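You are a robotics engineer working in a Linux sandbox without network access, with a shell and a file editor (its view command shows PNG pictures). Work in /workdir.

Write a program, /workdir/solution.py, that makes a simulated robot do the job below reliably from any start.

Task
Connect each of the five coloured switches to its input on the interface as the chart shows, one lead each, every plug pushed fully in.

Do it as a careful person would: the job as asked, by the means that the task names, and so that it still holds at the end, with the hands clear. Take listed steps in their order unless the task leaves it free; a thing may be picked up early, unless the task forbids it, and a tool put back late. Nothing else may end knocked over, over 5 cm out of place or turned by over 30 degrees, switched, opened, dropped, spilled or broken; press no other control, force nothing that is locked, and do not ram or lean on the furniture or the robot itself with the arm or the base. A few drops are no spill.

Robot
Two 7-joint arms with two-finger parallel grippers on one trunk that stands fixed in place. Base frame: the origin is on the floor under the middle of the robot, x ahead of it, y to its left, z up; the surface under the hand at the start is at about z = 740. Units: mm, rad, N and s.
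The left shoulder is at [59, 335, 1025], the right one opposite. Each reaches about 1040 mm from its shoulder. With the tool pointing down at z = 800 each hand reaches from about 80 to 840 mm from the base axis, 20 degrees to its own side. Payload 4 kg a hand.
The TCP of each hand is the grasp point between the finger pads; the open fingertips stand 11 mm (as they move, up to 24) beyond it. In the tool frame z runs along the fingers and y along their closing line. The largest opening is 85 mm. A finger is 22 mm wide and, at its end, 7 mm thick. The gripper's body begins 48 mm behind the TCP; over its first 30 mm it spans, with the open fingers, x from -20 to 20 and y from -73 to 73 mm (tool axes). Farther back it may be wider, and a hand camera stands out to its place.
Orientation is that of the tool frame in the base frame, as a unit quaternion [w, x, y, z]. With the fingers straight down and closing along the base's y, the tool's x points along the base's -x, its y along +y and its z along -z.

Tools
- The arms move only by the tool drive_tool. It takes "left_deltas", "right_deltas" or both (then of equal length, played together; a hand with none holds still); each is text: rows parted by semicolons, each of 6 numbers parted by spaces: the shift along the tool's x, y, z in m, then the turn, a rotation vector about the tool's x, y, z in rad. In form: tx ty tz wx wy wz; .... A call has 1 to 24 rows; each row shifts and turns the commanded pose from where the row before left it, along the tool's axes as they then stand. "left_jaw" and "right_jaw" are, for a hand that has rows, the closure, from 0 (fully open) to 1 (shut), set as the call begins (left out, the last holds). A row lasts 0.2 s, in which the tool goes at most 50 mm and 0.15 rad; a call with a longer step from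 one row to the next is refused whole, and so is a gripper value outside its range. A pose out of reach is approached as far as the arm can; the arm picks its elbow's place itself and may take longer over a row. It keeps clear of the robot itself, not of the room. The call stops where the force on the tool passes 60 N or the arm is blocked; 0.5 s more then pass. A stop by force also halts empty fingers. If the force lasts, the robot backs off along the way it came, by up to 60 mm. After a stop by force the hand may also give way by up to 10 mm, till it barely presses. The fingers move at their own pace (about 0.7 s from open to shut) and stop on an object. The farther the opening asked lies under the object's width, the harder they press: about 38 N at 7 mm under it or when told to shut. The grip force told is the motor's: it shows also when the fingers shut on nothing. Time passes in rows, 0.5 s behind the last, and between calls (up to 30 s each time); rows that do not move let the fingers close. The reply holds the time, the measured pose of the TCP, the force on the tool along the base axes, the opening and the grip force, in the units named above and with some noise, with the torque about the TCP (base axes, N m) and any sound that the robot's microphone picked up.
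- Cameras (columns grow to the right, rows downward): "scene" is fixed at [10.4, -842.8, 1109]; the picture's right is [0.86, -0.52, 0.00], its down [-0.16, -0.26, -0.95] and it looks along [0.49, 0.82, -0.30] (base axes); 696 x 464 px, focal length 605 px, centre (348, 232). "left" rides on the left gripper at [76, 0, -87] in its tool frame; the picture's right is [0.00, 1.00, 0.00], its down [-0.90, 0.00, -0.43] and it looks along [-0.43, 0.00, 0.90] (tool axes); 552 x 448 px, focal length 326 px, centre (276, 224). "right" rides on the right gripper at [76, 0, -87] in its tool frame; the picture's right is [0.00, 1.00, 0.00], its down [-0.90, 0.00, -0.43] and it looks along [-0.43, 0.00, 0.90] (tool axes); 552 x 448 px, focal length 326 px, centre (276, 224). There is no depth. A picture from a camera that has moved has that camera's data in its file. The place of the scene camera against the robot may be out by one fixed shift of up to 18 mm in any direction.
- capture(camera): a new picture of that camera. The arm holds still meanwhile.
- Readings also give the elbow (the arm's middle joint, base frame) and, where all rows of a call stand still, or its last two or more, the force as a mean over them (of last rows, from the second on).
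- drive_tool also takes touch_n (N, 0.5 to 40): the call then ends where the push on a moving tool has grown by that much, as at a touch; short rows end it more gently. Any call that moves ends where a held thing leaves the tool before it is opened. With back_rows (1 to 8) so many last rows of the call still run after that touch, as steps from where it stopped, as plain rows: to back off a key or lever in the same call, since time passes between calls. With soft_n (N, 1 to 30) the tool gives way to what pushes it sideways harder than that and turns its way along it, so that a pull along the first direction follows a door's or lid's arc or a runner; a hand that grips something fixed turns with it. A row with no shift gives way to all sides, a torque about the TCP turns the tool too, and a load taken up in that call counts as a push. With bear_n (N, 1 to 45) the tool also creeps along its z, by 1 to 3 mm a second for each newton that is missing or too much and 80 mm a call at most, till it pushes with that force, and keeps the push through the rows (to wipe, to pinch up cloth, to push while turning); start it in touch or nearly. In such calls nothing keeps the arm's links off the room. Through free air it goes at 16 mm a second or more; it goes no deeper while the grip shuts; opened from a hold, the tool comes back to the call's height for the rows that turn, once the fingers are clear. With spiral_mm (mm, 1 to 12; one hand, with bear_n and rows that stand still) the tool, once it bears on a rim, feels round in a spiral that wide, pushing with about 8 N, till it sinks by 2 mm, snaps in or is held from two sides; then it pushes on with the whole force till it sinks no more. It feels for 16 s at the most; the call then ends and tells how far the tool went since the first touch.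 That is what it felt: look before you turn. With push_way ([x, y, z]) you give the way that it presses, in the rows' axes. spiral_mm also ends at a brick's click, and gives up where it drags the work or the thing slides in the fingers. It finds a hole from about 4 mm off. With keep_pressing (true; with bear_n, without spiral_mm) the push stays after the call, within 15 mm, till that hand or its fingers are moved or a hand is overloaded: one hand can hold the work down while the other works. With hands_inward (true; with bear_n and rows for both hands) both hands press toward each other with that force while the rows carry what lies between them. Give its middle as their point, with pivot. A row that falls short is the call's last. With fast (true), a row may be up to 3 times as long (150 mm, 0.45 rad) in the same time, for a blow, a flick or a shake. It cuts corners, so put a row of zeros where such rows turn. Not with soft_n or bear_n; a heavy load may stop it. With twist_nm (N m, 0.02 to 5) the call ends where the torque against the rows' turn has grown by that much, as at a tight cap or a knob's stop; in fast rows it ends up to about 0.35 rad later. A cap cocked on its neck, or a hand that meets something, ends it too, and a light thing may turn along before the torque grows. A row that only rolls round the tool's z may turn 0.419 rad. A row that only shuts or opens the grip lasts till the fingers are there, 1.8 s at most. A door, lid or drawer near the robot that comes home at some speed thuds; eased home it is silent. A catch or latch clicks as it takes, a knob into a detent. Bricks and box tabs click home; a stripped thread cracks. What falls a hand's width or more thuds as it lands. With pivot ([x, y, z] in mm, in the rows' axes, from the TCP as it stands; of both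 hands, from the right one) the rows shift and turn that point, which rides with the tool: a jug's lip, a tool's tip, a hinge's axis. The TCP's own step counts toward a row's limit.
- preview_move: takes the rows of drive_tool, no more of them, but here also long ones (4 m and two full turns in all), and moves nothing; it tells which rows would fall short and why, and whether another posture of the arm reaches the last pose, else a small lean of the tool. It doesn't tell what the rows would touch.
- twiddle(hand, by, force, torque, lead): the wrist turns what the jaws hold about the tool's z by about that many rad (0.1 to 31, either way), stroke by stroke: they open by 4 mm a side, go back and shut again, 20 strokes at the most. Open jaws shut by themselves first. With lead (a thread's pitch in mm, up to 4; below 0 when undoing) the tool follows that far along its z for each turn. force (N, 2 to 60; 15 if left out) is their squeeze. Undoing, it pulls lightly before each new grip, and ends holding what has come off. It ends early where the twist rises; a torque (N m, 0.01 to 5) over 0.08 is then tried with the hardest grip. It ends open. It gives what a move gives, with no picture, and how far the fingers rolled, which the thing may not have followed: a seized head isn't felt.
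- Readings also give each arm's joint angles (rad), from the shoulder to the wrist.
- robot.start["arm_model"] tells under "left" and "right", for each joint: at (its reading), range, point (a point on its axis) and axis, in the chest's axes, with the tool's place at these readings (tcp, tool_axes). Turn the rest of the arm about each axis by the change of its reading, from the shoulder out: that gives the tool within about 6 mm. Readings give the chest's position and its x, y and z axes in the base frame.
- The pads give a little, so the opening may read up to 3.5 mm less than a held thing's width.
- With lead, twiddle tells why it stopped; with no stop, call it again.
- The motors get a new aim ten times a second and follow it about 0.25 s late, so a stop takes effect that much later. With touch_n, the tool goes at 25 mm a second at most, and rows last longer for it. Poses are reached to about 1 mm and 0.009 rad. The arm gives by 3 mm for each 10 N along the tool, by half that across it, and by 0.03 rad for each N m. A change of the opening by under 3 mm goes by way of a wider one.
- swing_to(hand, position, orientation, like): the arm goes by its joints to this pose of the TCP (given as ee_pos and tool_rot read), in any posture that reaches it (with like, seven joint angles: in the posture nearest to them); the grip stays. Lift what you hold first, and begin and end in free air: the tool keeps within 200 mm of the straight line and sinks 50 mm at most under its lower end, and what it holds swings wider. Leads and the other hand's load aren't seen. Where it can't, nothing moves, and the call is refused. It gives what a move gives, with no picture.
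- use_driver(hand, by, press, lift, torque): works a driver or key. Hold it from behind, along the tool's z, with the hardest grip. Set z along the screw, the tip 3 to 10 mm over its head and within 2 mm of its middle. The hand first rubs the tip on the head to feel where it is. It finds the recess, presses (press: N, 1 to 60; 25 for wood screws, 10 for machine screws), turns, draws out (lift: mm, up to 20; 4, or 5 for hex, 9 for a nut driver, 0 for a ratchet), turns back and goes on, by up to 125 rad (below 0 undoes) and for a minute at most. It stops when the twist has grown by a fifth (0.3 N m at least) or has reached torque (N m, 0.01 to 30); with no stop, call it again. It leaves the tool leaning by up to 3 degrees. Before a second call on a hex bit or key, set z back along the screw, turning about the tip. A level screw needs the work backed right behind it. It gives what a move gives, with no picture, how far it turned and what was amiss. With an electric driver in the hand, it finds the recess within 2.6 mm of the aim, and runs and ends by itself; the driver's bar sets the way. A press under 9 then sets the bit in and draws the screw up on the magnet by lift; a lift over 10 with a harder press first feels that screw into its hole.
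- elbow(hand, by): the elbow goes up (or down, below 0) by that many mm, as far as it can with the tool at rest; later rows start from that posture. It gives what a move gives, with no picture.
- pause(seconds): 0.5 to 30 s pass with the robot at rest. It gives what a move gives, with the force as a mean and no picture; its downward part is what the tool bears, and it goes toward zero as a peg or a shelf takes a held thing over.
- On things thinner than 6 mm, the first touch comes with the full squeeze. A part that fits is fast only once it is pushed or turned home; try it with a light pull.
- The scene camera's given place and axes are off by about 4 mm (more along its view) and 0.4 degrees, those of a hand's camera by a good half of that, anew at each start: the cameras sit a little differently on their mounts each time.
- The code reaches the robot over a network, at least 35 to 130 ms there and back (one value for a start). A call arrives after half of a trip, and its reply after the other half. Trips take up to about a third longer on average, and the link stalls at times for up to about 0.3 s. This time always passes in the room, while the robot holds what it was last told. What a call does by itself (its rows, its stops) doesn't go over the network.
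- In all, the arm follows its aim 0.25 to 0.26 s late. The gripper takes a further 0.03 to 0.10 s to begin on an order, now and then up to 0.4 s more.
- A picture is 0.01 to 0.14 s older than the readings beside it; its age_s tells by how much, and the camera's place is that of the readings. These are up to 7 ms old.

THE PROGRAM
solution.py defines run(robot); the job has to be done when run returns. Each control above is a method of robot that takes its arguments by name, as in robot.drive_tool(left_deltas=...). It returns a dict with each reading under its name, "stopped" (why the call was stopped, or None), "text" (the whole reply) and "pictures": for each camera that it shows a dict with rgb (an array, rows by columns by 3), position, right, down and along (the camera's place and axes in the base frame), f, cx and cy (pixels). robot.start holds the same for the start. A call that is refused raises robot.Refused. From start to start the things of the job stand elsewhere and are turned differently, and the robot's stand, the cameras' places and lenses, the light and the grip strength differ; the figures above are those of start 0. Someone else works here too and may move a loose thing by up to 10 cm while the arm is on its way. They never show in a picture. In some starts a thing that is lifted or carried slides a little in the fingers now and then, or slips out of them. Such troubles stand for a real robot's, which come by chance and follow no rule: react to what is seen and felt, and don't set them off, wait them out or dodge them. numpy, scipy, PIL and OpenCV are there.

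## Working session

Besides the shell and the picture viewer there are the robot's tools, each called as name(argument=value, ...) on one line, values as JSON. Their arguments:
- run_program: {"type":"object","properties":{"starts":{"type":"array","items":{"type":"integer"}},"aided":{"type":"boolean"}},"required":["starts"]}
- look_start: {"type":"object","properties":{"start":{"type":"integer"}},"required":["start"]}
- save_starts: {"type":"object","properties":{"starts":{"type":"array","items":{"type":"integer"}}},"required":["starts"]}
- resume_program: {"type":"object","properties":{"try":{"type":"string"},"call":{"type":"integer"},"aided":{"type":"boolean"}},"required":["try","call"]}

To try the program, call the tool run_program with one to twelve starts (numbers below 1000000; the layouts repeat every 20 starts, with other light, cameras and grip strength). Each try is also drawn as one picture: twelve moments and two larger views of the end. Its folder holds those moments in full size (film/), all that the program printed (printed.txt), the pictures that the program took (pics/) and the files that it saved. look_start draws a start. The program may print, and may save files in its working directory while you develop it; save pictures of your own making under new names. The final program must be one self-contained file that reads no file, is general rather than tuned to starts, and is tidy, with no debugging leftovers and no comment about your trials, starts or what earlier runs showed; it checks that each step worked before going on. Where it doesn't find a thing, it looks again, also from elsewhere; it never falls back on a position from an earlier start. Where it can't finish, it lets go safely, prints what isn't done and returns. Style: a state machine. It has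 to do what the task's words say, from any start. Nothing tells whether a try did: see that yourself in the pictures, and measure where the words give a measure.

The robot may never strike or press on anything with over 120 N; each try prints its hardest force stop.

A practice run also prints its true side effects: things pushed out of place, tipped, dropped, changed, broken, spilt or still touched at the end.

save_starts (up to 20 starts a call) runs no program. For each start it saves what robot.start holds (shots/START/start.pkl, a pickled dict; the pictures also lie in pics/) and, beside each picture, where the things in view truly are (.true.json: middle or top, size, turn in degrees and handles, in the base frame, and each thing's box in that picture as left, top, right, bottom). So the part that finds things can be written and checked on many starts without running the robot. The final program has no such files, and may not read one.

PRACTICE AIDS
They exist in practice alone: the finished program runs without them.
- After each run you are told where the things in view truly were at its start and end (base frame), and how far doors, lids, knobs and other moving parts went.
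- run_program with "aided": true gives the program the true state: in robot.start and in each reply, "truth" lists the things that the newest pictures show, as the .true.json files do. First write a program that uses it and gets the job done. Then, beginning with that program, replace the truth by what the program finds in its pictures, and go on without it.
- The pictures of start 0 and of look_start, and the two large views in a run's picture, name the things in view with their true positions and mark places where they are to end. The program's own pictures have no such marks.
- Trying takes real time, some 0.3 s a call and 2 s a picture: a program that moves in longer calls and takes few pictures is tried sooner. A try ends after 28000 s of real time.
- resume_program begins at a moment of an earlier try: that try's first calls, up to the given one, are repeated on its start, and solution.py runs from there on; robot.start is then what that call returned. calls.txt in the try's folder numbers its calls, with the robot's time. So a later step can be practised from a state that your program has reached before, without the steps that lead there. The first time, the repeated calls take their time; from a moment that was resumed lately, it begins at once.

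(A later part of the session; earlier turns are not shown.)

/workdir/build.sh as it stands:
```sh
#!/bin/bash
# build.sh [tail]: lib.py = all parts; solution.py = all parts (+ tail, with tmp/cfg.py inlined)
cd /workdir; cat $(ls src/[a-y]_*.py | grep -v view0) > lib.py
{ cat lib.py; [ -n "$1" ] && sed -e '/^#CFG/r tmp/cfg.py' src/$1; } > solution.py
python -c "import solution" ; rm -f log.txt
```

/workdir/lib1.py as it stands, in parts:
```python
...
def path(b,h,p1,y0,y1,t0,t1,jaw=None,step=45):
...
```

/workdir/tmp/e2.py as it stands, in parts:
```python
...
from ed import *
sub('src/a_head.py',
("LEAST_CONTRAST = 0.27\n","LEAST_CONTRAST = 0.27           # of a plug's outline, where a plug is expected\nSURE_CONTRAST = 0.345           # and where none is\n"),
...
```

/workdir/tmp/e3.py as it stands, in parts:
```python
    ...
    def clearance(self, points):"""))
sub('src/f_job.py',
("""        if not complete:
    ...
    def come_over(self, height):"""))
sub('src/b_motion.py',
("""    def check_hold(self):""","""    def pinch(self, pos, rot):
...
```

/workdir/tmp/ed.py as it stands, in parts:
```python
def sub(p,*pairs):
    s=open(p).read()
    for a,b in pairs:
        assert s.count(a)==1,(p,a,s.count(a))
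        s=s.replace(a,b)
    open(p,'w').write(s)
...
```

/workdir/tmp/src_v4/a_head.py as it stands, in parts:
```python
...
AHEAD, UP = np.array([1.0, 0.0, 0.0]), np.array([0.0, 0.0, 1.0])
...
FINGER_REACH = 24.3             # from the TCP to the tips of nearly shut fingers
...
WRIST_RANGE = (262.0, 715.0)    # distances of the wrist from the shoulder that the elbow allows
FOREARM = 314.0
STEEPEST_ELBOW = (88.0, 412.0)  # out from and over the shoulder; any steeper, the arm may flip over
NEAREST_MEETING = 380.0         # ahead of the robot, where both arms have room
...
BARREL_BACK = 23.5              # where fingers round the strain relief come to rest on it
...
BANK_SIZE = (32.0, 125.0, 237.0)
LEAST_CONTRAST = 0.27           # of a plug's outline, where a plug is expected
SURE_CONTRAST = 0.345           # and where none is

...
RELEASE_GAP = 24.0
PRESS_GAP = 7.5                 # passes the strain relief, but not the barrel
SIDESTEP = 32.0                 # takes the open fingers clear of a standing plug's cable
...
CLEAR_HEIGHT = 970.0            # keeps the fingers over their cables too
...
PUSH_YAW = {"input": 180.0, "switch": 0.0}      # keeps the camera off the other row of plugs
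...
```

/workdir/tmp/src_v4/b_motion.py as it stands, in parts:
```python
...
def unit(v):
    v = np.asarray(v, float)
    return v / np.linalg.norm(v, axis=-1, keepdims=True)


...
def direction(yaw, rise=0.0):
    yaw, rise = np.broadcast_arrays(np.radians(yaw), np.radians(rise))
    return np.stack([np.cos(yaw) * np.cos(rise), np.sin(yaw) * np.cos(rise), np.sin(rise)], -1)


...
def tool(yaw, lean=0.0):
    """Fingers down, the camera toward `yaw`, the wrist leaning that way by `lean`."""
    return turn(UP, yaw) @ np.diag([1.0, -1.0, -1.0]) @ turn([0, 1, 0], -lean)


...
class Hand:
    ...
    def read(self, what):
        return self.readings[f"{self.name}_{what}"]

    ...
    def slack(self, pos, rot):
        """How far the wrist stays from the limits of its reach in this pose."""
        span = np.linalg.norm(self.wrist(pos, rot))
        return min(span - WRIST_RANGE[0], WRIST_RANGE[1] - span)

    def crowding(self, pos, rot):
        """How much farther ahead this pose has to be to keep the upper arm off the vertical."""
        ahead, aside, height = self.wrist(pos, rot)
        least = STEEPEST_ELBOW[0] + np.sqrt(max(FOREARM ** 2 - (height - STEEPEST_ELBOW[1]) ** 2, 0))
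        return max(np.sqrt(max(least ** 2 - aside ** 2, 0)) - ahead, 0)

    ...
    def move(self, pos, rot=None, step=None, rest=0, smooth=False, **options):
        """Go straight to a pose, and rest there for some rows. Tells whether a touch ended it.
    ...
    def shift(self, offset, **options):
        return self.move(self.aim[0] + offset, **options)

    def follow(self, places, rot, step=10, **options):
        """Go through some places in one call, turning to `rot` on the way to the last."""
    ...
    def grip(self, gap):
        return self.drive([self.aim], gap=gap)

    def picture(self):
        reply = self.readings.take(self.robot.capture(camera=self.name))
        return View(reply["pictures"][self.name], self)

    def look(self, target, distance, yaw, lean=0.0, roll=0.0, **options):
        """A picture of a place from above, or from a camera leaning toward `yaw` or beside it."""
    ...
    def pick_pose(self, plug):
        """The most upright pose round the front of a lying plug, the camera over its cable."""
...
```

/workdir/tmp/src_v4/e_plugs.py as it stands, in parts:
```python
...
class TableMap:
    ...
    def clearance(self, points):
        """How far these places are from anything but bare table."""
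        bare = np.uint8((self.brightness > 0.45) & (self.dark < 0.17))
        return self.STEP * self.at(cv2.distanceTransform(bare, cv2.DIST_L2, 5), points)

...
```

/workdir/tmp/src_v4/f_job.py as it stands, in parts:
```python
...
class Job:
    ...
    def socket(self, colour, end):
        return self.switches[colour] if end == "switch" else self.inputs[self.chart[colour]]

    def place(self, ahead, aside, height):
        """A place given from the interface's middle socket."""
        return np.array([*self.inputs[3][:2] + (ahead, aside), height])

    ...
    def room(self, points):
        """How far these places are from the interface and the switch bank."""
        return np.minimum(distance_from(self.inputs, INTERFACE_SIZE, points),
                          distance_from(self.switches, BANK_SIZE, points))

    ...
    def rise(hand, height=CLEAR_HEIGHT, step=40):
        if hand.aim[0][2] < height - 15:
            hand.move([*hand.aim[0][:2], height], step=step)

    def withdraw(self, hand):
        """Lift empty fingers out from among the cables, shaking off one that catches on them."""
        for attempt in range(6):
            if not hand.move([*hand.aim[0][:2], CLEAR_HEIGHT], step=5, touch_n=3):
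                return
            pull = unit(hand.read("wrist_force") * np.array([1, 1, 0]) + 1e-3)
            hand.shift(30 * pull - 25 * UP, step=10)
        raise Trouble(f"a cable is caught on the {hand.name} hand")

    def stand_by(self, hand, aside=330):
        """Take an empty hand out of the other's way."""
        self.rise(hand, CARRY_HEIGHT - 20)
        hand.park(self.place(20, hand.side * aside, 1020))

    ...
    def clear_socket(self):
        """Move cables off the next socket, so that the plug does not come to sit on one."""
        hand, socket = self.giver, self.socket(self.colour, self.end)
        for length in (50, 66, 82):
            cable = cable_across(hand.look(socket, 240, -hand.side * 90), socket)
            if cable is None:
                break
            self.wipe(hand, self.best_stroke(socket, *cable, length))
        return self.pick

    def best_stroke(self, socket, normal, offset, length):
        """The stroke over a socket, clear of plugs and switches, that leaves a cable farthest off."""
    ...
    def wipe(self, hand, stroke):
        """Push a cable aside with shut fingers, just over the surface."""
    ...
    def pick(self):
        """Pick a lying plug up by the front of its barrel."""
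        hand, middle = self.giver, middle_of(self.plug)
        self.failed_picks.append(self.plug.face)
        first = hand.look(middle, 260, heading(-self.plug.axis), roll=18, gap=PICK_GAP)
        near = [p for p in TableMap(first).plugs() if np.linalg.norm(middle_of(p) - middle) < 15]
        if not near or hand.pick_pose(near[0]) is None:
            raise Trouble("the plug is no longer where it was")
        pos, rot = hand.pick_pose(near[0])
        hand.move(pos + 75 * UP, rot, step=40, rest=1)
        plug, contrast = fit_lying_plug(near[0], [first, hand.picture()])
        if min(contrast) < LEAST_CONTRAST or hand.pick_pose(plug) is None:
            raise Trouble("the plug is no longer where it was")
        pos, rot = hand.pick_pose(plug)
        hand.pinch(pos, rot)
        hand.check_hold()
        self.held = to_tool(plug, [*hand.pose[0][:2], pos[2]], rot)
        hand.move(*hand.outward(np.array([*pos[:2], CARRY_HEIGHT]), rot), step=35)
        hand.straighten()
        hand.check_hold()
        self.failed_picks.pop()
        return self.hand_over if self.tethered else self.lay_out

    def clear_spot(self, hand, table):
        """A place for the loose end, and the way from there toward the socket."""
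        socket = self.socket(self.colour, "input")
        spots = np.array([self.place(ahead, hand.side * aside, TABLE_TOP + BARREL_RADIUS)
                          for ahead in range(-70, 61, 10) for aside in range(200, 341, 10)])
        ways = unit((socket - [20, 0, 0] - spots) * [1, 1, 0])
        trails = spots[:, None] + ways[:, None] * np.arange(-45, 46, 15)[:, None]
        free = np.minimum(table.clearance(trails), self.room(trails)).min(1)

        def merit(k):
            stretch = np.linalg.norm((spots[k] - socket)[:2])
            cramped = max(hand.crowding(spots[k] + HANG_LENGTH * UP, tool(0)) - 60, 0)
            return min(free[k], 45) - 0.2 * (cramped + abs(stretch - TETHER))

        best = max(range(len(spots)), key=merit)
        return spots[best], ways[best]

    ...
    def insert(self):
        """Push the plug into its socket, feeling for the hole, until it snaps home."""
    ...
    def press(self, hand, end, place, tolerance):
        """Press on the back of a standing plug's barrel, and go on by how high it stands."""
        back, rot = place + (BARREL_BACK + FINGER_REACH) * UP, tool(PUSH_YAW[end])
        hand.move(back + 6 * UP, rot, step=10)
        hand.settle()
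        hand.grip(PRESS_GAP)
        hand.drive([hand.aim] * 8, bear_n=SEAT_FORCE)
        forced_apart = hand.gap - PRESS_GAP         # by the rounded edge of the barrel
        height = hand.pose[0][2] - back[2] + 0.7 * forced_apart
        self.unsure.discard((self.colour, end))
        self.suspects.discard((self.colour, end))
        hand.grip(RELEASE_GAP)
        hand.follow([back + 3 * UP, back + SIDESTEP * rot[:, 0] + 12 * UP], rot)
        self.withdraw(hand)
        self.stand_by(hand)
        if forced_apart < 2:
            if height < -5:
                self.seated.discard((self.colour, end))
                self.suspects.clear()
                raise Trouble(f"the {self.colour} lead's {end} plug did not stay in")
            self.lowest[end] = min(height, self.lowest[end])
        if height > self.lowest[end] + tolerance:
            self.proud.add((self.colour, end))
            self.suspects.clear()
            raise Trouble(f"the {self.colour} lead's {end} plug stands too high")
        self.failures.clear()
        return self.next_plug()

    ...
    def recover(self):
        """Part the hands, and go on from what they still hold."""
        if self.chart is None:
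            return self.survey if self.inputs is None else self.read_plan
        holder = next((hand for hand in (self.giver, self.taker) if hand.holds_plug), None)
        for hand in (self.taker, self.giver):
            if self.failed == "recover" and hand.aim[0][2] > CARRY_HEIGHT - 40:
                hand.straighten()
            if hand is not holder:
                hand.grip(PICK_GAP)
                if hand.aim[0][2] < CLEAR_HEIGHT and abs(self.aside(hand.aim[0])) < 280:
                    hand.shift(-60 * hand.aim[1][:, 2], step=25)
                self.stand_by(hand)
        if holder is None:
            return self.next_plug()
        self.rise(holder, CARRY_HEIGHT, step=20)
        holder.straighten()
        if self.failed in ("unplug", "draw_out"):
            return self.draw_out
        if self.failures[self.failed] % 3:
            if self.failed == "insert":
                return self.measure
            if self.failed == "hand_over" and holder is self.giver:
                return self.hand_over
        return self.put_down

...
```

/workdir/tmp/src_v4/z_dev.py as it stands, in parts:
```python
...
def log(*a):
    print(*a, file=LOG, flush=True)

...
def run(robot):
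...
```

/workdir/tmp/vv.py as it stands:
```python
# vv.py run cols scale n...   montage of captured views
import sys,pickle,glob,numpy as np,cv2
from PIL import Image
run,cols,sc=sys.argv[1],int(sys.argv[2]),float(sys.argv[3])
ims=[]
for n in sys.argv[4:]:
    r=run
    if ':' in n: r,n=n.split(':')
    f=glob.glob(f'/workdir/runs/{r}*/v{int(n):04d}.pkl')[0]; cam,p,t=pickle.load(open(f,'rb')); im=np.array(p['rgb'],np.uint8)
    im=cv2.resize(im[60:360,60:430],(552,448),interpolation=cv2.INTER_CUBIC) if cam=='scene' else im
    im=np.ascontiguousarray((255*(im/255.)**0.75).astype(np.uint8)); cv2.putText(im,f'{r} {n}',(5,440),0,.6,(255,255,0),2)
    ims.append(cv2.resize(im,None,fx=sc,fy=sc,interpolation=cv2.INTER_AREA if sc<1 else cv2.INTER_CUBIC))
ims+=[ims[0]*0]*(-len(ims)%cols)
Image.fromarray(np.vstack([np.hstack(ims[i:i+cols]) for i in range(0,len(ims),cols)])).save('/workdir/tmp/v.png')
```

```bash
cd /workdir; cat > tmp/e1.py <<'E'
import sys; sys.path.insert(0,'tmp')
from ed import *
sub('src/a_head.py',
 ('FOREARM = 314.0\n','ARM_LENGTH = 730.0              # the same, with the elbow all but straight\nFOREARM = 314.0\n'),
 ('LEAST_CONTRAST = 0.27           # of a plug\'s outline, where a plug is expected\n',
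  'SHADED_CONTRAST = 0.15          # of a plug\'s outline, in the hand\'s own shadow\nLEAST_CONTRAST = 0.27           # elsewhere, where a plug is expected\n'))
sub('src/b_motion.py',
 ('    def crowding(self, pos, rot):\n','''    def reachable(self, pos):
        """That place, drawn toward the shoulder if the arm is too short for it."""
        wrist = self.wrist(np.asarray(pos), self.aim[1])
        excess = np.hypot(*wrist[:2]) - np.sqrt(ARM_LENGTH ** 2 - wrist[2] ** 2)
        return pos - max(excess, 0) * unit(wrist * [1, 1, 0])

    def crowding(self, pos, rot):
'''))
sub('src/f_job.py',
 ('            hand.move([*hand.aim[0][:2], height], step=step)','            hand.move(hand.reachable([*hand.aim[0][:2], height]), step=step)'),
 ('if not hand.move([*hand.aim[0][:2], CLEAR_HEIGHT], step=5, touch_n=3):','if not hand.move(hand.reachable([*hand.aim[0][:2], CLEAR_HEIGHT]), step=5, touch_n=3):'),
 ('hand.shift(-60 * hand.aim[1][:, 2], step=25)','hand.move(hand.reachable(hand.aim[0] - 60 * hand.aim[1][:, 2]), step=25)'),
 ('''                break
            self.wipe(hand, self.best_stroke(socket, *cable, length))
        return self.pick
''','''                break
            if hand is self.giver and hand.slack(socket + 200 * UP, tool(0)) < 70 and hand.side * socket[1] < 0:
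                self.stand_by(hand)
                hand = self.taker
            self.wipe(hand, self.best_stroke(socket, *cable, length))
        if hand is self.taker:
            self.stand_by(hand)
        return self.pick
'''),
 ('if min(contrast) < LEAST_CONTRAST or hand.pick_pose(plug) is None:','if min(contrast) < SHADED_CONTRAST or hand.pick_pose(plug) is None:'),
 ('''        free = np.minimum(table.clearance(trails), self.room(trails)).min(1)
''','''        room = self.room(trails).min(1)
        free = np.minimum(table.clearance(trails).min(1), room) - np.maximum(40 - room, 0)
'''))
E
python tmp/e1.py; ./build.sh; cat > tmp/cfg.py <<'E'
RESUME=('032_start124',50)
def hook(job,name,spy): return False
def exp(job,spy):
    hand,o=job.taker,job.giver
    end=job.end; place=job.socket(job.colour,end)
    def shots():
        for yaw,lean in ((90,50),(150,50)):
            try: o.look(place+[-15,0,50],250,yaw,lean)
            except Exception as e: log(e)
    shots()
    hand.grip(RELEASE_GAP)
    o.picture()
    out = hand.aim[0] + SIDESTEP * direction(PUSH_YAW[end])
    st=hand.move(out+4*UP,step=4,touch_n=3)
    log('touch',st)
    shots()
E
./build.sh z_dev.py; sed -n '/== measure @4/,/== insert/p' runs/032_start124/log.txt | grep capture; python tmp/vv.py 032_start124 2 1 $(sed -n '/== lay_out @3/,/== insert @47/p' runs/032_start124/log.txt | grep capture | tr -d '[]' | awk '{print $1}')
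```

```text
  [46] capture left
  [463] capture left
  [465] capture left
  [502] capture left
  [504] capture left
```

resume_program(try="032_start124", call=50, aided=true)

```text
start 124: the program ran to its end; ended at 115 s after 13 calls; force stops 0; side effects: sw lead3 is still touched; picture: runs/033_start124/film.png
truly, at the start (base frame, mm): jack lead middle [378.0, 440.0, 742.0]; jack plug middle [259.0, 433.0, 746.0], turned 93.0 degrees; jack plug middle [268.0, 394.0, 746.0], turned 67.0 degrees; jack lead middle [529.0, 333.0, 742.0]; jack plug middle [412.0, 354.0, 746.0], turned 80.0 degrees; jack plug middle [412.0, 314.0, 746.0], turned 54.0 degrees; jack lead middle [435.0, 214.0, 743.0]; jack plug middle [385.0, 181.0, 746.0], turned 41.0 degrees; jack plug middle [363.0, 147.0, 746.0], turned 22.0 degrees; jack lead middle [522.0, -266.0, 744.0]; jack plug middle [400.0, -265.0, 746.0], turned 104.0 degrees; jack plug middle [418.0, -301.0, 746.0], turned 107.0 degrees; jack lead middle [544.0, -307.0, 742.0]; jack plug middle [437.0, -360.0, 746.0], turned 116.0 degrees; jack plug middle [461.0, -393.0, 746.0], turned 90.0 degrees; white access switch middle [542.0, -190.0, 780.0], slid to -0.0 (shut 0.0, open 3.0)
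truly, at the end (base frame, mm): jack lead middle [378.0, 440.0, 742.0]; jack plug middle [259.0, 433.0, 746.0], turned 93.0 degrees; jack plug middle [268.0, 394.0, 746.0], turned 67.0 degrees; jack lead middle [529.0, 333.0, 742.0]; jack plug middle [412.0, 354.0, 746.0], turned 80.0 degrees; jack plug middle [412.0, 314.0, 746.0], turned 54.0 degrees; jack lead middle [350.0, 71.0, 790.0]; jack plug middle [364.0, -19.0, 785.0], turned 171.0 degrees; jack plug middle [236.0, 60.0, 746.0], turned -16.0 degrees; jack lead middle [522.0, -266.0, 744.0]; jack plug middle [400.0, -265.0, 746.0], turned 104.0 degrees; jack plug middle [418.0, -301.0, 746.0], turned 107.0 degrees; jack lead middle [544.0, -307.0, 742.0]; jack plug middle [437.0, -360.0, 746.0], turned 116.0 degrees; jack plug middle [461.0, -393.0, 746.0], turned 90.0 degrees; green access switch middle [542.0, -20.0, 780.0], slid to -0.0 (shut 0.0, open 3.0)
truly, parts that move: white access switch slides from 0 (shut) to 3 (open) mm: -0 at the start, -0 to -0 on the way, -0 at the end; green access switch slides from 0 (shut) to 3 (open) mm: -0 at the start, -0 to -0 on the way, -0 at the end; yellow access switch slides from 0 (shut) to 3 (open) mm: -0 at the start, -0 to -0 on the way, -0 at the end; blue access switch slides from 0 (shut) to 3 (open) mm: -0 at the start, -0 to -0 on the way, -0 at the end; red access switch slides from 0 (shut) to 3 (open) mm: -0 at the start, -0 to -0 on the way, -0 at the end
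not done: the red lead's input plug is not fully in; the red lead's switch plug is not fully in; the yellow lead's input plug is not fully in; the yellow lead's switch plug is not fully in; the green lead's input plug is not fully in; the green lead's switch plug is not fully in; the blue lead's input plug is not fully in; the blue lead's switch plug is not fully in; the white lead's input plug is not fully in; the white lead's switch plug is not fully in
seated 0 calls 63 real 50
```

```bash
cd /workdir; cut -c1-230 runs/033_start124/log.txt; python tmp/vv.py 033_start124 3 1 $(grep capture runs/033_start124/log.txt | tr -d '[]' | awk '{print $1}') 032_start124:46
```

```text
  [51] t102 l [349.1  58.  965.7] F [ 0.9  0.1 -1.1] gap 35.4 0 q [ 0.1  0.2 -0.2  2.2 -0.9  0.8 -1.1]   
  [52] capture left
  [53] t104 l [380.5  42.9 970.3] F [1.9 4.  2.4] gap 35.4 0 q [ 0.1  0.2 -0.3  2.1 -0.7  0.7 -0.4]   
  [54] t105 l [380.2  43.2 970.3] F [1.6 3.2 1.8] gap 35.4 0 q [ 0.1  0.2 -0.3  2.1 -0.7  0.7 -0.4]   
  [55] t106 l [380.2  43.2 970.3] F [2.  3.  1.4] gap 35.4 0 q [ 0.1  0.2 -0.3  2.1 -0.7  0.7 -0.4]   
the left hand did not get to [315. -22. 982.]
  [56] t107 r [366.1 -20.9 810.6] F [-3.3 -3.4 -2. ] gap 24.6 0 q [ 0.4  0.7 -0.5  1.9  0.5  0.7  1.9]   
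  [57] capture left
  [58] t108 r [360.7 -20.3 812.3] F [-2.  -2.7  0.3] gap 24.6 0 q [ 0.5  0.7 -0.5  1.9  0.5  0.7  1.9] {'touch_n': 3} stopped in row 4 (right hand): the force on the tool changed by as much as was asked (hand on the other arm);  
touch True
  [59] t111 l [348.7  57.4 965.1] F [0.4 0.6 0.6] gap 35.4 0 q [ 0.1  0.2 -0.2  2.2 -0.9  0.8 -1.1]   
  [60] capture left
  [61] t113 l [379.7  42.  969. ] F [1.7 3.  0.8] gap 35.4 0 q [ 0.2  0.2 -0.3  2.1 -0.7  0.7 -0.4]   
  [62] t114 l [379.9  42.  969. ] F [1.7 3.7 0.4] gap 35.8 0 q [ 0.2  0.2 -0.3  2.1 -0.7  0.7 -0.4]   
  [63] t115 l [380.6  41.5 969.2] F [1.2 2.8 1.4] gap 35.8 0 q [ 0.2  0.2 -0.3  2.1 -0.7  0.7 -0.4]   
the left hand did not get to [315. -22. 982.]
```

View /workdir/tmp/v.png

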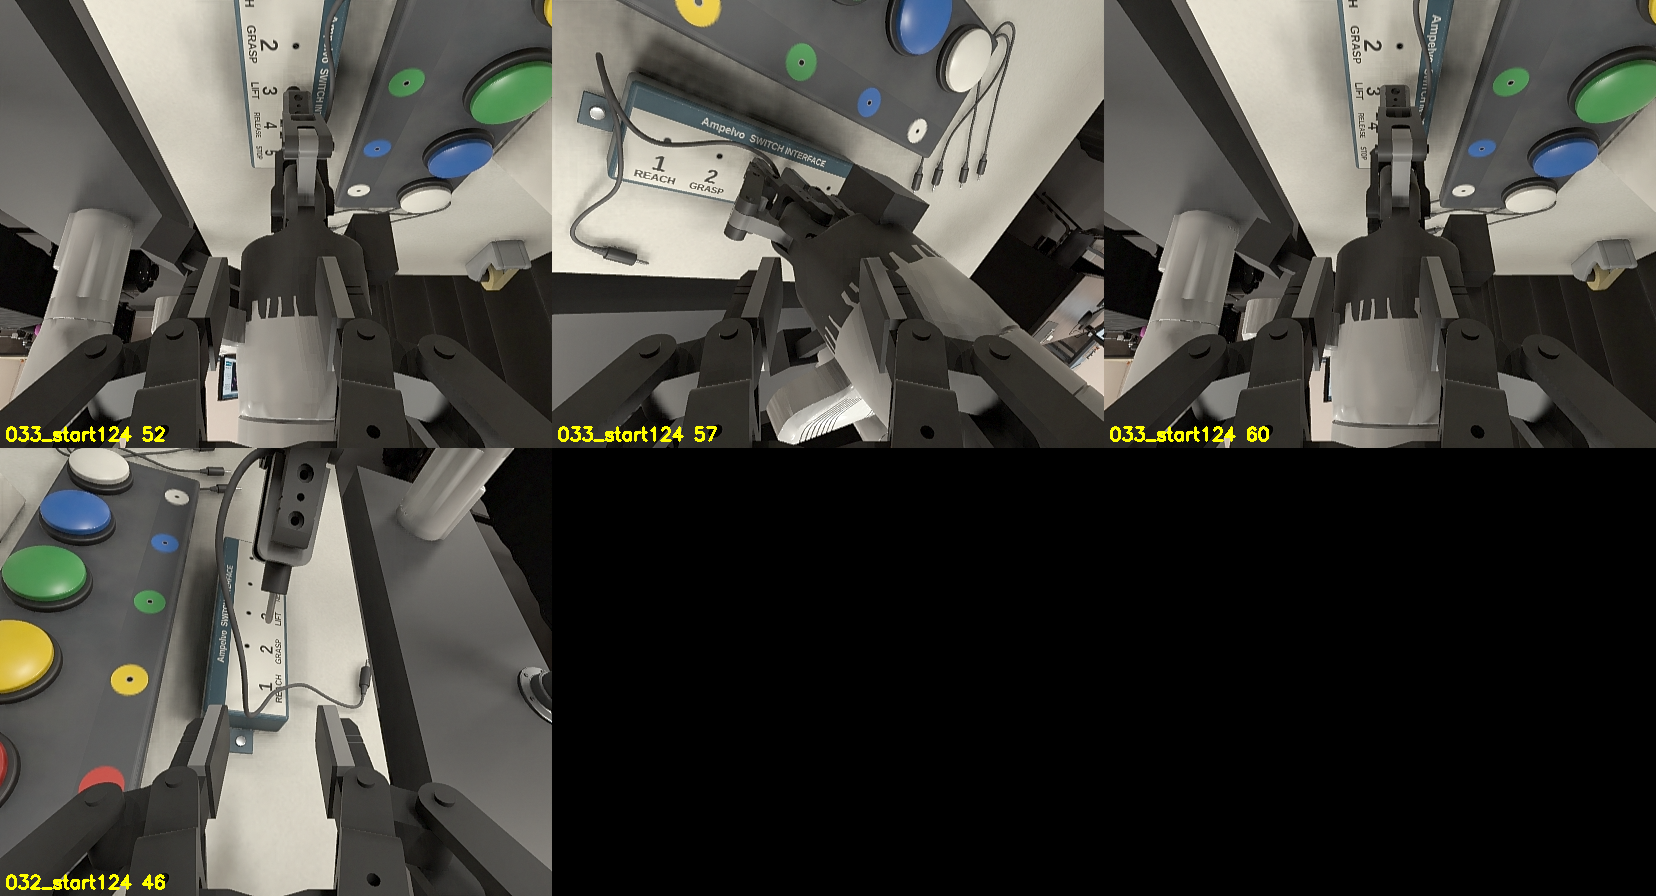

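```bash
cd /workdir; cat > tmp/cfg.py <<'E'
RESUME=('032_start124',50)
def hook(job,name,spy): return False
def exp(job,spy):
    hand,o=job.taker,job.giver
    end=job.end; place=job.socket(job.colour,end)
    def shots():
        o.look(place+[0,0,50],190,-90,-50,-25); spy.capture(camera='right')
    shots()
    hand.grip(RELEASE_GAP)
    shots()
    out = hand.aim[0] + SIDESTEP * direction(PUSH_YAW[end])
    st=hand.move(out+4*UP,step=10)
    shots()
    st=hand.move([*out[:2], place[2] + BARREL_BACK + FINGER_REACH + 6],step=4,touch_n=3)
    log('touch',st)
    shots()
    hand.grip(60)
    shots()
E
./build.sh z_dev.py
```

```text
(no output)
```

resume_program(try="032_start124", call=50, aided=true)

```text
start 124: the program ran to its end; ended at 110 s after 19 calls; force stops 0; side effects: sw lead3 is still touched; picture: runs/034_start124/film.png
truly, at the start (base frame, mm): jack lead middle [378.0, 440.0, 742.0]; jack plug middle [259.0, 433.0, 746.0], turned 93.0 degrees; jack plug middle [268.0, 394.0, 746.0], turned 67.0 degrees; jack lead middle [529.0, 333.0, 742.0]; jack plug middle [412.0, 354.0, 746.0], turned 80.0 degrees; jack plug middle [412.0, 314.0, 746.0], turned 54.0 degrees; jack lead middle [435.0, 214.0, 743.0]; jack plug middle [385.0, 181.0, 746.0], turned 41.0 degrees; jack plug middle [363.0, 147.0, 746.0], turned 22.0 degrees; jack lead middle [522.0, -266.0, 744.0]; jack plug middle [400.0, -265.0, 746.0], turned 104.0 degrees; jack plug middle [418.0, -301.0, 746.0], turned 107.0 degrees; jack lead middle [544.0, -307.0, 742.0]; jack plug middle [437.0, -360.0, 746.0], turned 116.0 degrees; jack plug middle [461.0, -393.0, 746.0], turned 90.0 degrees; white access switch middle [542.0, -190.0, 780.0], slid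 to -0.0 (shut 0.0, open 3.0)
truly, at the end (base frame, mm): jack lead middle [378.0, 440.0, 742.0]; jack plug middle [259.0, 433.0, 746.0], turned 93.0 degrees; jack plug middle [268.0, 394.0, 746.0], turned 67.0 degrees; jack lead middle [529.0, 333.0, 742.0]; jack plug middle [412.0, 354.0, 746.0], turned 80.0 degrees; jack plug middle [412.0, 314.0, 746.0], turned 54.0 degrees; jack lead middle [351.0, 64.0, 787.0]; jack plug middle [364.0, -20.0, 785.0], turned 172.0 degrees; jack plug middle [236.0, 60.0, 746.0], turned -15.0 degrees; jack lead middle [522.0, -266.0, 744.0]; jack plug middle [400.0, -265.0, 746.0], turned 104.0 degrees; jack plug middle [418.0, -301.0, 746.0], turned 107.0 degrees; jack lead middle [544.0, -307.0, 742.0]; jack plug middle [437.0, -360.0, 746.0], turned 116.0 degrees; jack plug middle [461.0, -393.0, 746.0], turned 90.0 degrees; yellow access switch middle [542.0, 65.0, 780.0], slid to -0.0 (shut 0.0, open 3.0)
truly, parts that move: white access switch slides from 0 (shut) to 3 (open) mm: -0 at the start, -0 to -0 on the way, -0 at the end; green access switch slides from 0 (shut) to 3 (open) mm: -0 at the start, -0 to -0 on the way, -0 at the end; yellow access switch slides from 0 (shut) to 3 (open) mm: -0 at the start, -0 to -0 on the way, -0 at the end
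not done: the red lead's input plug is not fully in; the red lead's switch plug is not fully in; the yellow lead's input plug is not fully in; the yellow lead's switch plug is not fully in; the green lead's input plug is not fully in; the green lead's switch plug is not fully in; the blue lead's input plug is not fully in; the blue lead's switch plug is not fully in; the white lead's input plug is not fully in; the white lead's switch plug is not fully in
seated 0 calls 69 real 41
```

```bash
cd /workdir; cut -c1-230 runs/034_start124/log.txt; python tmp/vv.py 034_start124 4 0.8 $(grep capture runs/034_start124/log.txt | tr -d '[]' | awk '{print $1}')
```

```text
  [51] t100 l [368.4  87.1 837.3] F [ 0.8  0.1 -1.1] gap 35.4 0 q [-0.5  1.1 -0.7  2.1 -0.8  0.7  2.2]   
  [52] capture left
  [53] capture right
  [54] t101 r [365.9 -20.1 810.7] F [-0.7 -0.9 -1.6] gap 23.5 0 q [ 0.5  0.7 -0.5  1.8  0.5  0.7  1.9]   
  [55] t102 l [369.6  86.7 837.2] F [-0.2  0.4 -0.2] gap 35.4 0 q [-0.5  1.1 -0.7  2.1 -0.8  0.7  2.2]   
  [56] capture left
  [57] capture right
  [58] t104 r [336.7 -20.8 814.3] F [ 5.1 -3.1 -5.2] gap 23.3 0 q [ 0.5  0.6 -0.5  1.9  0.5  0.7  1.9]   
  [59] t104 l [370.6  86.1 837. ] F [ 0.6 -1.2  0.8] gap 35.4 0 q [-0.5  1.1 -0.7  2.1 -0.8  0.7  2.2]   
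  [60] capture left
  [61] capture right
  [62] t106 r [337.3 -22.4 815.2] F [ 3.9 -1.6 -3.8] gap 23.3 0 q [ 0.5  0.6 -0.5  1.9  0.5  0.7  1.9] {'touch_n': 3} stopped in row 3 (right hand): the force on the tool changed by as much as was asked; the commanded pose now l 
touch True
  [63] t107 l [370.5  86.1 837. ] F [-0.1  0.3  0. ] gap 35.4 0 q [-0.5  1.1 -0.7  2.1 -0.8  0.7  2.2]   
  [64] capture left
  [65] capture right
  [66] t109 r [337.  -22.2 815.5] F [0.2 0.5 0. ] gap 60.6 0 q [ 0.5  0.6 -0.5  1.9  0.5  0.7  1.9]   
  [67] t110 l [370.5  86.1 837. ] F [0.1 0.4 0.1] gap 35.4 0 q [-0.5  1.1 -0.7  2.1 -0.8  0.7  2.2]   
  [68] capture left
  [69] capture right
```

View /workdir/tmp/v.png

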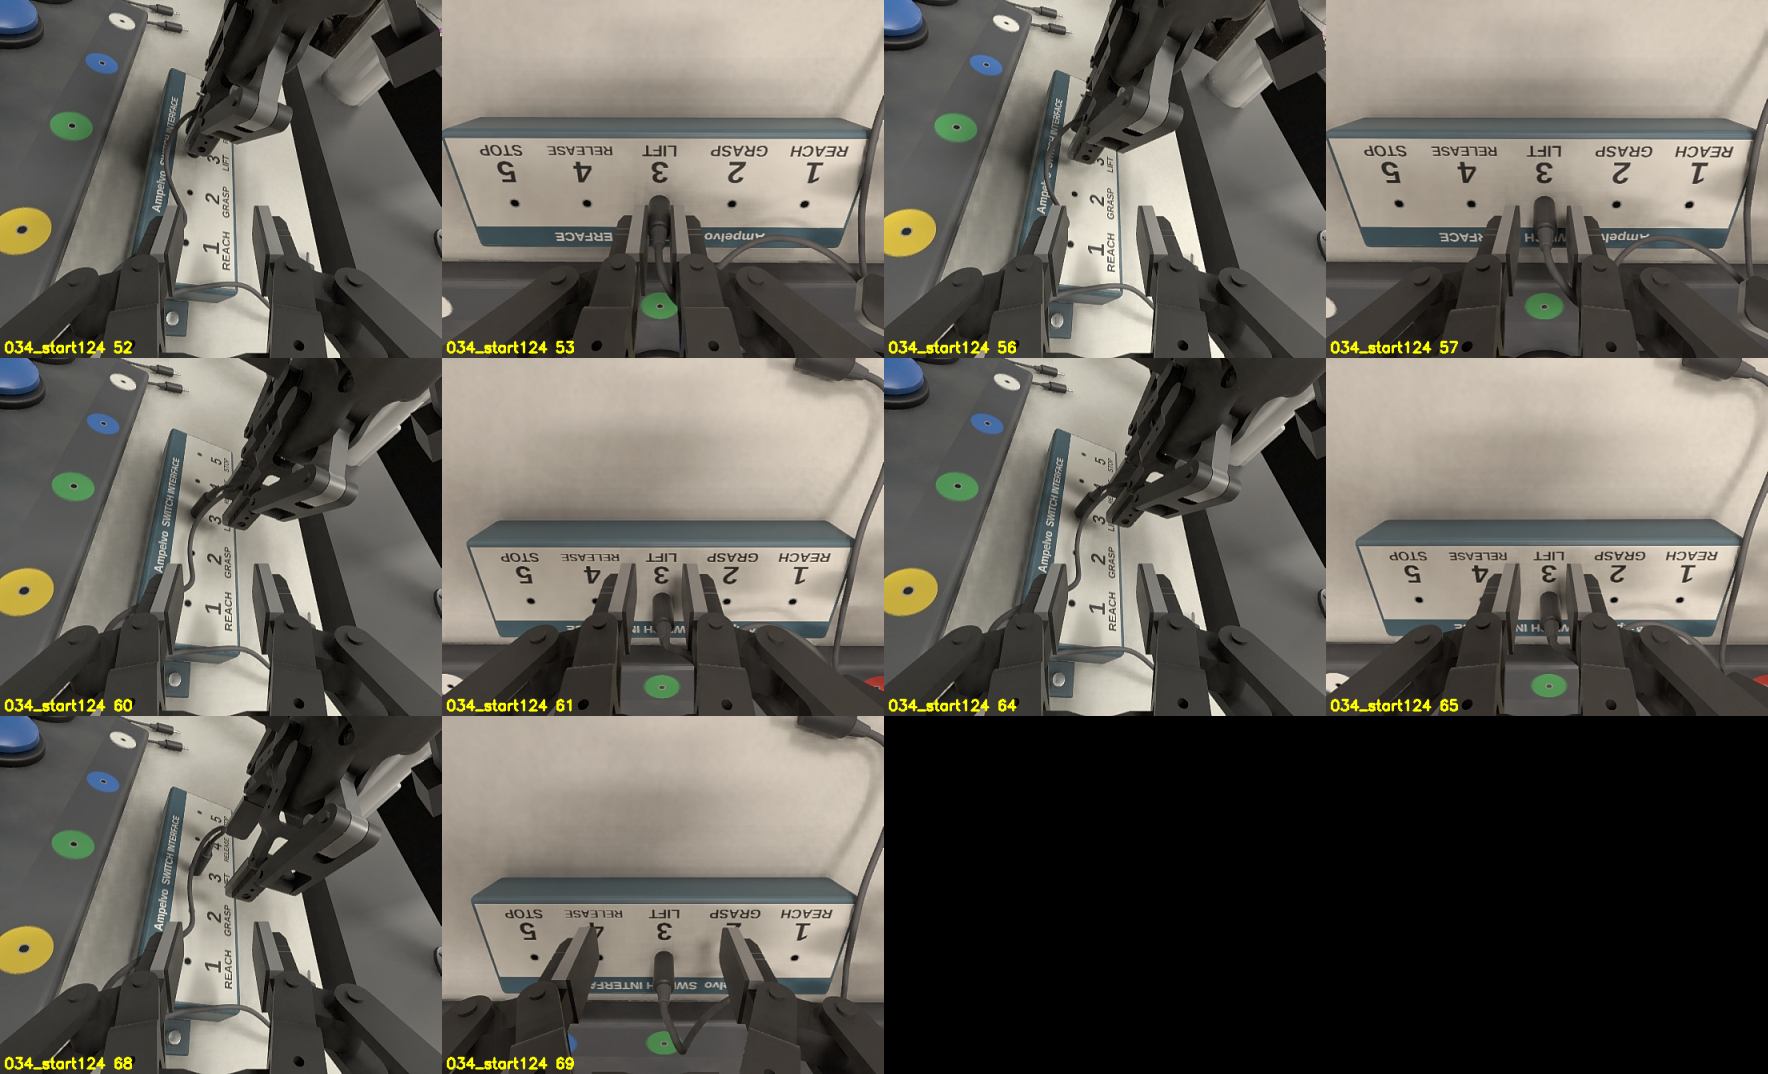

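```bash
cd /workdir; cat > tmp/e2.py <<'E'
import sys; sys.path.insert(0,'tmp')
from ed import *
sub('src/a_head.py',('PRESS_GAP = 7.5 ','SHEDDING_GAP = 60.0             # draws a finger out from under a cable\nPRESS_GAP = 7.5 '))
sub('src/f_job.py',
 ('''        out = hand.aim[0] + SIDESTEP * direction(PUSH_YAW[end])
        hand.follow([out + 4 * UP, [*out[:2], place[2] + BARREL_BACK + FINGER_REACH + 6]], hand.aim[1])
''','''        hand.shift(SIDESTEP * direction(PUSH_YAW[end]) + 4 * UP, step=10)
        hand.shed_cable()
        hand.move([*hand.aim[0][:2], place[2] + BARREL_BACK + FINGER_REACH + 6], step=10)
'''),
 ('''        hand.follow([back + 3 * UP, back + SIDESTEP * rot[:, 0] + 12 * UP], rot)
''','''        hand.follow([back + 3 * UP, back + SIDESTEP * rot[:, 0] + 12 * UP], rot)
        hand.shed_cable()
'''),
 ('hand.shift(30 * pull - 25 * UP, step=10)','hand.shift(30 * pull - 25 * UP, step=5, touch_n=4)'))
sub('src/b_motion.py',('    def picture(self):\n','''    def shed_cable(self):
        """Spread the empty fingers for a moment if a cable is felt to hang on one."""
        if np.linalg.norm(self.read("wrist_force")) > 3:
            self.grip(SHEDDING_GAP)
            self.grip(RELEASE_GAP)

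    def picture(self):
'''))
E
python tmp/e2.py; ./build.sh; grep -n -A14 '== clear_socket @32[0-9]' runs/030_start104/log.txt | cut -c1-200;  grep -n -A14 '== clear_socket @37[0-9]' runs/030_start100/log.txt | cut -c1-200
```

```text
(no output)
```

```bash
cd /workdir; grep -B12 -A5 '^  \[325\]' runs/030_start104/log.txt | cut -c1-200;  grep -B12 -A5 '^  \[376\]' runs/030_start100/log.txt | cut -c1-200
```

```text
  [316] t535 r [ 446.9 -352.  1016.3] F [0.2 1.  0.3] gap 24.4 0 q [-0.1  0.2 -0.   1.7  0.   1.2  1.6]   
== find_other_end @316 real 916 green switch held (array([-6. ,  0. , 35.8]), np.float64(-11.9)) spot [394.3 300.  746. ]
  [317] t536 l [411.2 323.2 985.7] F [ 0.   0.7 -0.4] gap 35.5 0 q [-0.7  0.3 -0.8  1.8  0.1  1.2  1.5]   
  [318] capture left
== clear_socket @318 real 919 green switch held (array([-6. ,  0. , 35.8]), np.float64(-11.9)) spot [394.3 300.  746. ]
  [319] t539 l [454.4  36.5 904.1] F [ 0.7 -0.2  0.1] gap 35.5 0 q [ 0.1  0.6 -0.6  1.7  0.2  0.9  0.8]   
  [320] capture left
  cable (array([-0.9, -0.4,  0. ]), np.float64(-7.007073197358708))
  [321] t540 l [451.6 -29.8 886.7] F [1.1 0.1 0. ] gap 0.0 29 q [ 0.5  0.7 -0.5  1.4  0.4  1.1  0.5]   
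  [322] t541 l [452.5 -33.  817.8] F [0.1 1.1 0.1] gap 0.0 29 q [ 0.5  0.8 -0.5  1.5  0.4  0.9  0.5]   
  [323] t544 l [453.4 -31.3 788. ] F [0.1 0.2 0.2] gap 0.0 28 q [ 0.5  0.9 -0.4  1.5  0.4  0.9  0.5] {'touch_n': 3} stopped in row 9 (left hand): the force on the tool changed by as much as was asked;
  [324] t545 l [452.6 -30.9 789.1] F [-0.2  0.8  0.4] gap 0.0 29 q [ 0.5  0.9 -0.4  1.5  0.4  0.9  0.5]   
  [325] t548 l [482.   17.4 788.7] F [-1.3 -2.4  0.3] gap 0.0 29 q [ 0.4  0.9 -0.4  1.5  0.4  0.8  0.6] {'touch_n': 6} stopped in row 13 (left hand): the force on the tool changed by as much as was as
  [326] t549 l [474.    9.8 912.9] F [ -7.8 -13.1 -12. ] gap 0.0 29 q [ 0.3  0.7 -0.5  1.4  0.3  1.1  0.7]   
  [327] t550 l [476.3  12.4 916.1] F [-13.9 -19.  -18.2] gap 0.0 29 q [ 0.3  0.7 -0.5  1.4  0.3  1.1  0.7]   
  [328] t551 l [478.2  13.7 917.6] F [-19.5 -24.7 -24.2] gap 0.0 29 q [ 0.3  0.7 -0.5  1.4  0.3  1.1  0.7]   
  [329] t552 l [464.2  34.6 910.7] F [ -7.6 -29.4 -16.8] gap 0.0 29 q [ 0.1  0.6 -0.6  1.7  0.2  0.9  0.8]   
  [330] t553 l [461.5  39.7 904.8] F [ -3.7 -26.6 -12.6] gap 0.0 28 q [ 0.1  0.6 -0.6  1.7  0.2  0.9  0.8]   
  [367] t622 l [ 439.5  308.5 1019. ] F [-0.3  0.4 -0.4] gap 24.3 0 q [-0.3  0.2 -0.4  1.7  0.1  1.2  1.4]   
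== choose_lead @367 real 1096 yellow input held (array([-0.2, -0. , 36.2]), np.float64(-1.3)) spot [ 383.7 -300.3  746. ]
  [368] t624 r [ 435.6 -342.5 1036.5] F [ 0.1  0.8 -0.2] gap 35.3 0 q [-0.6  0.4 -0.6  1.5  0.   1.5  1.5]   
  [369] capture right
== clear_socket @369 real 1100 red input held (array([-0.2, -0. , 36.2]), np.float64(-1.3)) spot [ 383.7 -300.3  746. ]
  [370] t627 r [ 363.7 -160.7  916.4] F [-0.2 -0.2  0.6] gap 35.3 0 q [-0.2  0.3 -0.7  2.1  0.   0.7  1.1]   
  [371] capture right
  cable (array([-0.8,  0.6,  0. ]), np.float64(-3.220376780807671))
  [372] t628 r [352.2 -92.2 899.5] F [-0.6  0.1  0. ] gap 0.2 32 q [ 0.2  0.4 -0.6  1.9  0.3  0.9  0.6]   
  [373] t630 r [350.7 -91.3 830.8] F [-0.4  0.2  0. ] gap 0.2 33 q [ 0.3  0.5 -0.5  2.   0.4  0.7  0.5]   
  [374] t632 r [351.2 -92.7 798. ] F [0.2 0.  0.4] gap 0.2 33 q [ 0.4  0.6 -0.4  2.1  0.5  0.6  0.4] {'touch_n': 3} stopped in row 9 (right hand): the force on the tool changed by as much as was asked
  [375] t633 r [351.  -92.7 798.9] F [ 0.5  0.1 -0.2] gap 0.2 33 q [ 0.4  0.6 -0.4  2.1  0.5  0.6  0.4]   
  [376] t636 r [ 406.8 -124.3  797.7] F [0.4 0.2 0.9] gap 0.2 32 q [ 0.2  0.6 -0.4  2.   0.5  0.6  0.6] {'touch_n': 6}  
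  [377] t638 r [ 406.1 -125.8  919.1] F [ 1.  -0.2  0.2] gap 0.2 33 q [ 0.1  0.4 -0.6  1.8  0.3  1.   0.8]   
  [378] t639 r [ 365.2 -158.   914.9] F [0.6 0.6 0.1] gap 0.2 32 q [-0.2  0.3 -0.7  2.1  0.   0.7  1.1]   
  [379] capture right
  cable None
== pick @379 real 1139 red input held (array([-0.2, -0. , 36.2]), np.float64(-1.3)) spot [ 383.7 -300.3  746. ]
```

```bash
cd /workdir; cat > tmp/cfg.py <<'E'
RESUME=('030_start104',318)
def hook(job,name,spy): return name=='hand_over'
def exp(job,spy):
    spy.n=325
    job.readings.update(spy.start)
    for h in job.hands: h.aim=h.sent=h.pose
    hand=job.giver
    hand.shift(-12 * unit([29.4,48.3,0]) + 6 * UP, step=10)
    try: job.withdraw(hand)
    except Exception as e: log(e)
    hand.picture()
    job.run(job.clear_socket)
E
./build.sh z_dev.py
```

```text
(no output)
```

resume_program(try="030_start104", call=325, aided=true)

```text
start 104: the program ran to its end; ended at 618 s after 16 calls; force stops 1, the hardest at 77 N; side effects: sw lead1 a is still touched; picture: runs/035_start104/film.png
truly, at the start (base frame, mm): jack lead middle [378.0, 440.0, 742.0]; jack plug middle [259.0, 433.0, 746.0], turned 93.0 degrees; jack plug middle [268.0, 394.0, 746.0], turned 67.0 degrees; jack lead middle [529.0, 333.0, 742.0]; jack plug middle [411.0, 354.0, 746.0], turned 80.0 degrees; jack plug middle [411.0, 314.0, 746.0], turned 54.0 degrees; jack lead middle [435.0, 214.0, 743.0]; jack plug middle [385.0, 181.0, 746.0], turned 41.0 degrees; jack plug middle [363.0, 147.0, 746.0], turned 22.0 degrees; jack lead middle [522.0, -266.0, 744.0]; jack plug middle [400.0, -265.0, 746.0], turned 104.0 degrees; jack plug middle [418.0, -301.0, 746.0], turned 107.0 degrees; jack lead middle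 [544.0, -307.0, 742.0]; jack plug middle [437.0, -360.0, 746.0], turned 116.0 degrees; jack plug middle [461.0, -392.0, 746.0], turned 90.0 degrees; blue access switch middle [542.0, -105.0, 780.0], slid to -0.0 (shut 0.0, open 3.0)
truly, at the end (base frame, mm): jack lead middle [390.0, 142.0, 813.0]; jack plug middle [400.0, 267.0, 901.0], turned 8.0 degrees; jack plug middle [294.0, 81.0, 749.0], turned 165.0 degrees; jack lead middle [529.0, 334.0, 742.0]; jack plug middle [411.0, 355.0, 746.0], turned 80.0 degrees; jack plug middle [411.0, 315.0, 746.0], turned -65.0 degrees; jack lead middle [400.0, -74.0, 808.0]; jack plug middle [364.0, -20.0, 785.0], turned -137.0 degrees; jack plug middle [412.0, 19.0, 748.0], turned -166.0 degrees; jack lead middle [522.0, -266.0, 744.0]; jack plug middle [400.0, -265.0, 746.0], turned 104.0 degrees; jack plug middle [418.0, -301.0, 746.0], turned 107.0 degrees; jack lead middle [544.0, -307.0, 742.0]; jack plug middle [437.0, -360.0, 746.0], turned 116.0 degrees; jack plug middle [461.0, -392.0, 746.0], turned 90.0 degrees; red access switch middle [542.0, 150.0, 780.0], slid to -0.0 (shut 0.0, open 3.0)
truly, parts that move: blue access switch slides from 0 (shut) to 3 (open) mm: -0 at the start, -0 to -0 on the way, -0 at the end; green access switch slides from 0 (shut) to 3 (open) mm: -0 at the start, -0 to -0 on the way, -0 at the end; yellow access switch slides from 0 (shut) to 3 (open) mm: -0 at the start, -0 to -0 on the way, -0 at the end; white access switch slides from 0 (shut) to 3 (open) mm: -0 at the start, -0 to -0 on the way, -0 at the end; red access switch slides from 0 (shut) to 3 (open) mm: -0 at the start, -0 to -0 on the way, -0 at the end
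not done: the red lead's input plug is not fully in; the red lead's switch plug is not fully in; the yellow lead's input plug is not fully in; the yellow lead's switch plug is not fully in; the green lead's switch plug is not fully in
seated 5 calls 341 real 27
```

```bash
cd /workdir; cut -c1-200 runs/035_start104/log.txt | head -70
```

```text
  [326] t597 l [484.7  19.1 796.1] F [ 0.4 -0.2  0.3] gap 0.0 28 q [ 0.4  0.8 -0.4  1.5  0.5  0.9  0.6]   
  [327] t602 l [485.1  18.  916.2] F [-0.2  0.8  0.3] gap 0.0 29 q [ 0.4  0.7 -0.5  1.4  0.4  1.1  0.7] {'touch_n': 3}  
  [328] t605 l [484.7  18.8 971.3] F [-0.4  0.5 -0.3] gap 0.0 29 q [ 0.3  0.6 -0.5  1.3  0.3  1.3  0.7] {'touch_n': 3}  
  [329] capture left
== clear_socket @329 real 9 green switch held (array([-6. ,  0. , 35.8]), np.float64(-11.9)) spot [394.3 300.  746. ]
  [330] t606 l [458.   38.3 905.1] F [ 1.  -0.3 -0.7] gap 0.0 29 q [ 0.1  0.6 -0.7  1.7  0.3  0.9  0.8]   
  [331] capture left
  cable None
== pick @331 real 12 green switch held (array([-6. ,  0. , 35.8]), np.float64(-11.9)) spot [394.3 300.  746. ]
  [332] t608 l [391.8 287.5 911.6] F [ 1.1  0.5 -0.3] gap 26.2 0 q [-0.4  0.3 -0.6  2.1  0.2  0.8  1.1]   
  [333] capture left
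  [334] t610 l [397.  280.8 840.2] F [ 0.1  0.3 -0.2] gap 26.2 0 q [-0.2  0.5 -0.5  2.1  0.4  0.6  0.9]   
  [335] capture left
  fit [397.8 279.6 745.1] yaw 99 rise 0.1 moved [-0.   0.3 -0.9] turned 0.1 c [0.59, 0.44]
  [336] t612 l [398.4 282.4 773.6] F [ 0.6 -0.3  0.8] gap 26.2 0 q [-0.1  0.6 -0.4  2.2  0.5  0.4  0.8]   
  [337] t612 l [397.8 279.7 773.4] F [-0.6  0.2  0.3] gap 26.2 0 q [-0.1  0.6 -0.4  2.2  0.5  0.4  0.8]   
  [338] t614 l [397.8 280.5 763.8] F [-0.6  0.5  0.3] gap 26.2 0 q [-0.1  0.6 -0.3  2.2  0.5  0.4  0.7] {'touch_n': 3} stopped in row 5 (left hand): the force on the tool changed by as much as was ask
  [339] t615 l [398.  280.7 764.8] F [ 0.3 -0.6  0.2] gap 26.2 0 q [-0.1  0.6 -0.3  2.2  0.5  0.4  0.7]   
  [340] t616 l [398.  280.7 764.8] F [ 0.6 -0.7 -0.6] gap 11.9 36 q [-0.1  0.6 -0.3  2.2  0.5  0.4  0.7]   
  [341] t618 l [398.5 278.2 919.8] F [-0.1 -0.7  0. ] gap 11.9 36 q [-0.3  0.3 -0.6  2.   0.2  0.9  1. ]   
== hand_over @341 real 27 green switch held (array([ 1.,  0., 19.]), np.float64(-90.1)) spot [394.3 300.  746. ]
```

```bash
cd /workdir; cat > tmp/e3.py <<'E'
import sys; sys.path.insert(0,'tmp')
from ed import *
sub('src/f_job.py',
 ('''            if hand is self.giver and hand.slack(socket + 200 * UP, tool(0)) < 70 and hand.side * socket[1] < 0:
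''','''            if hand is self.giver and hand.slack(socket + 200 * UP, tool(0)) < 70:
'''))
E
python tmp/e3.py; cp tmp/cfg0.py tmp/cfg.py; ./build.sh z_dev.py
```

```text
(no output)
```

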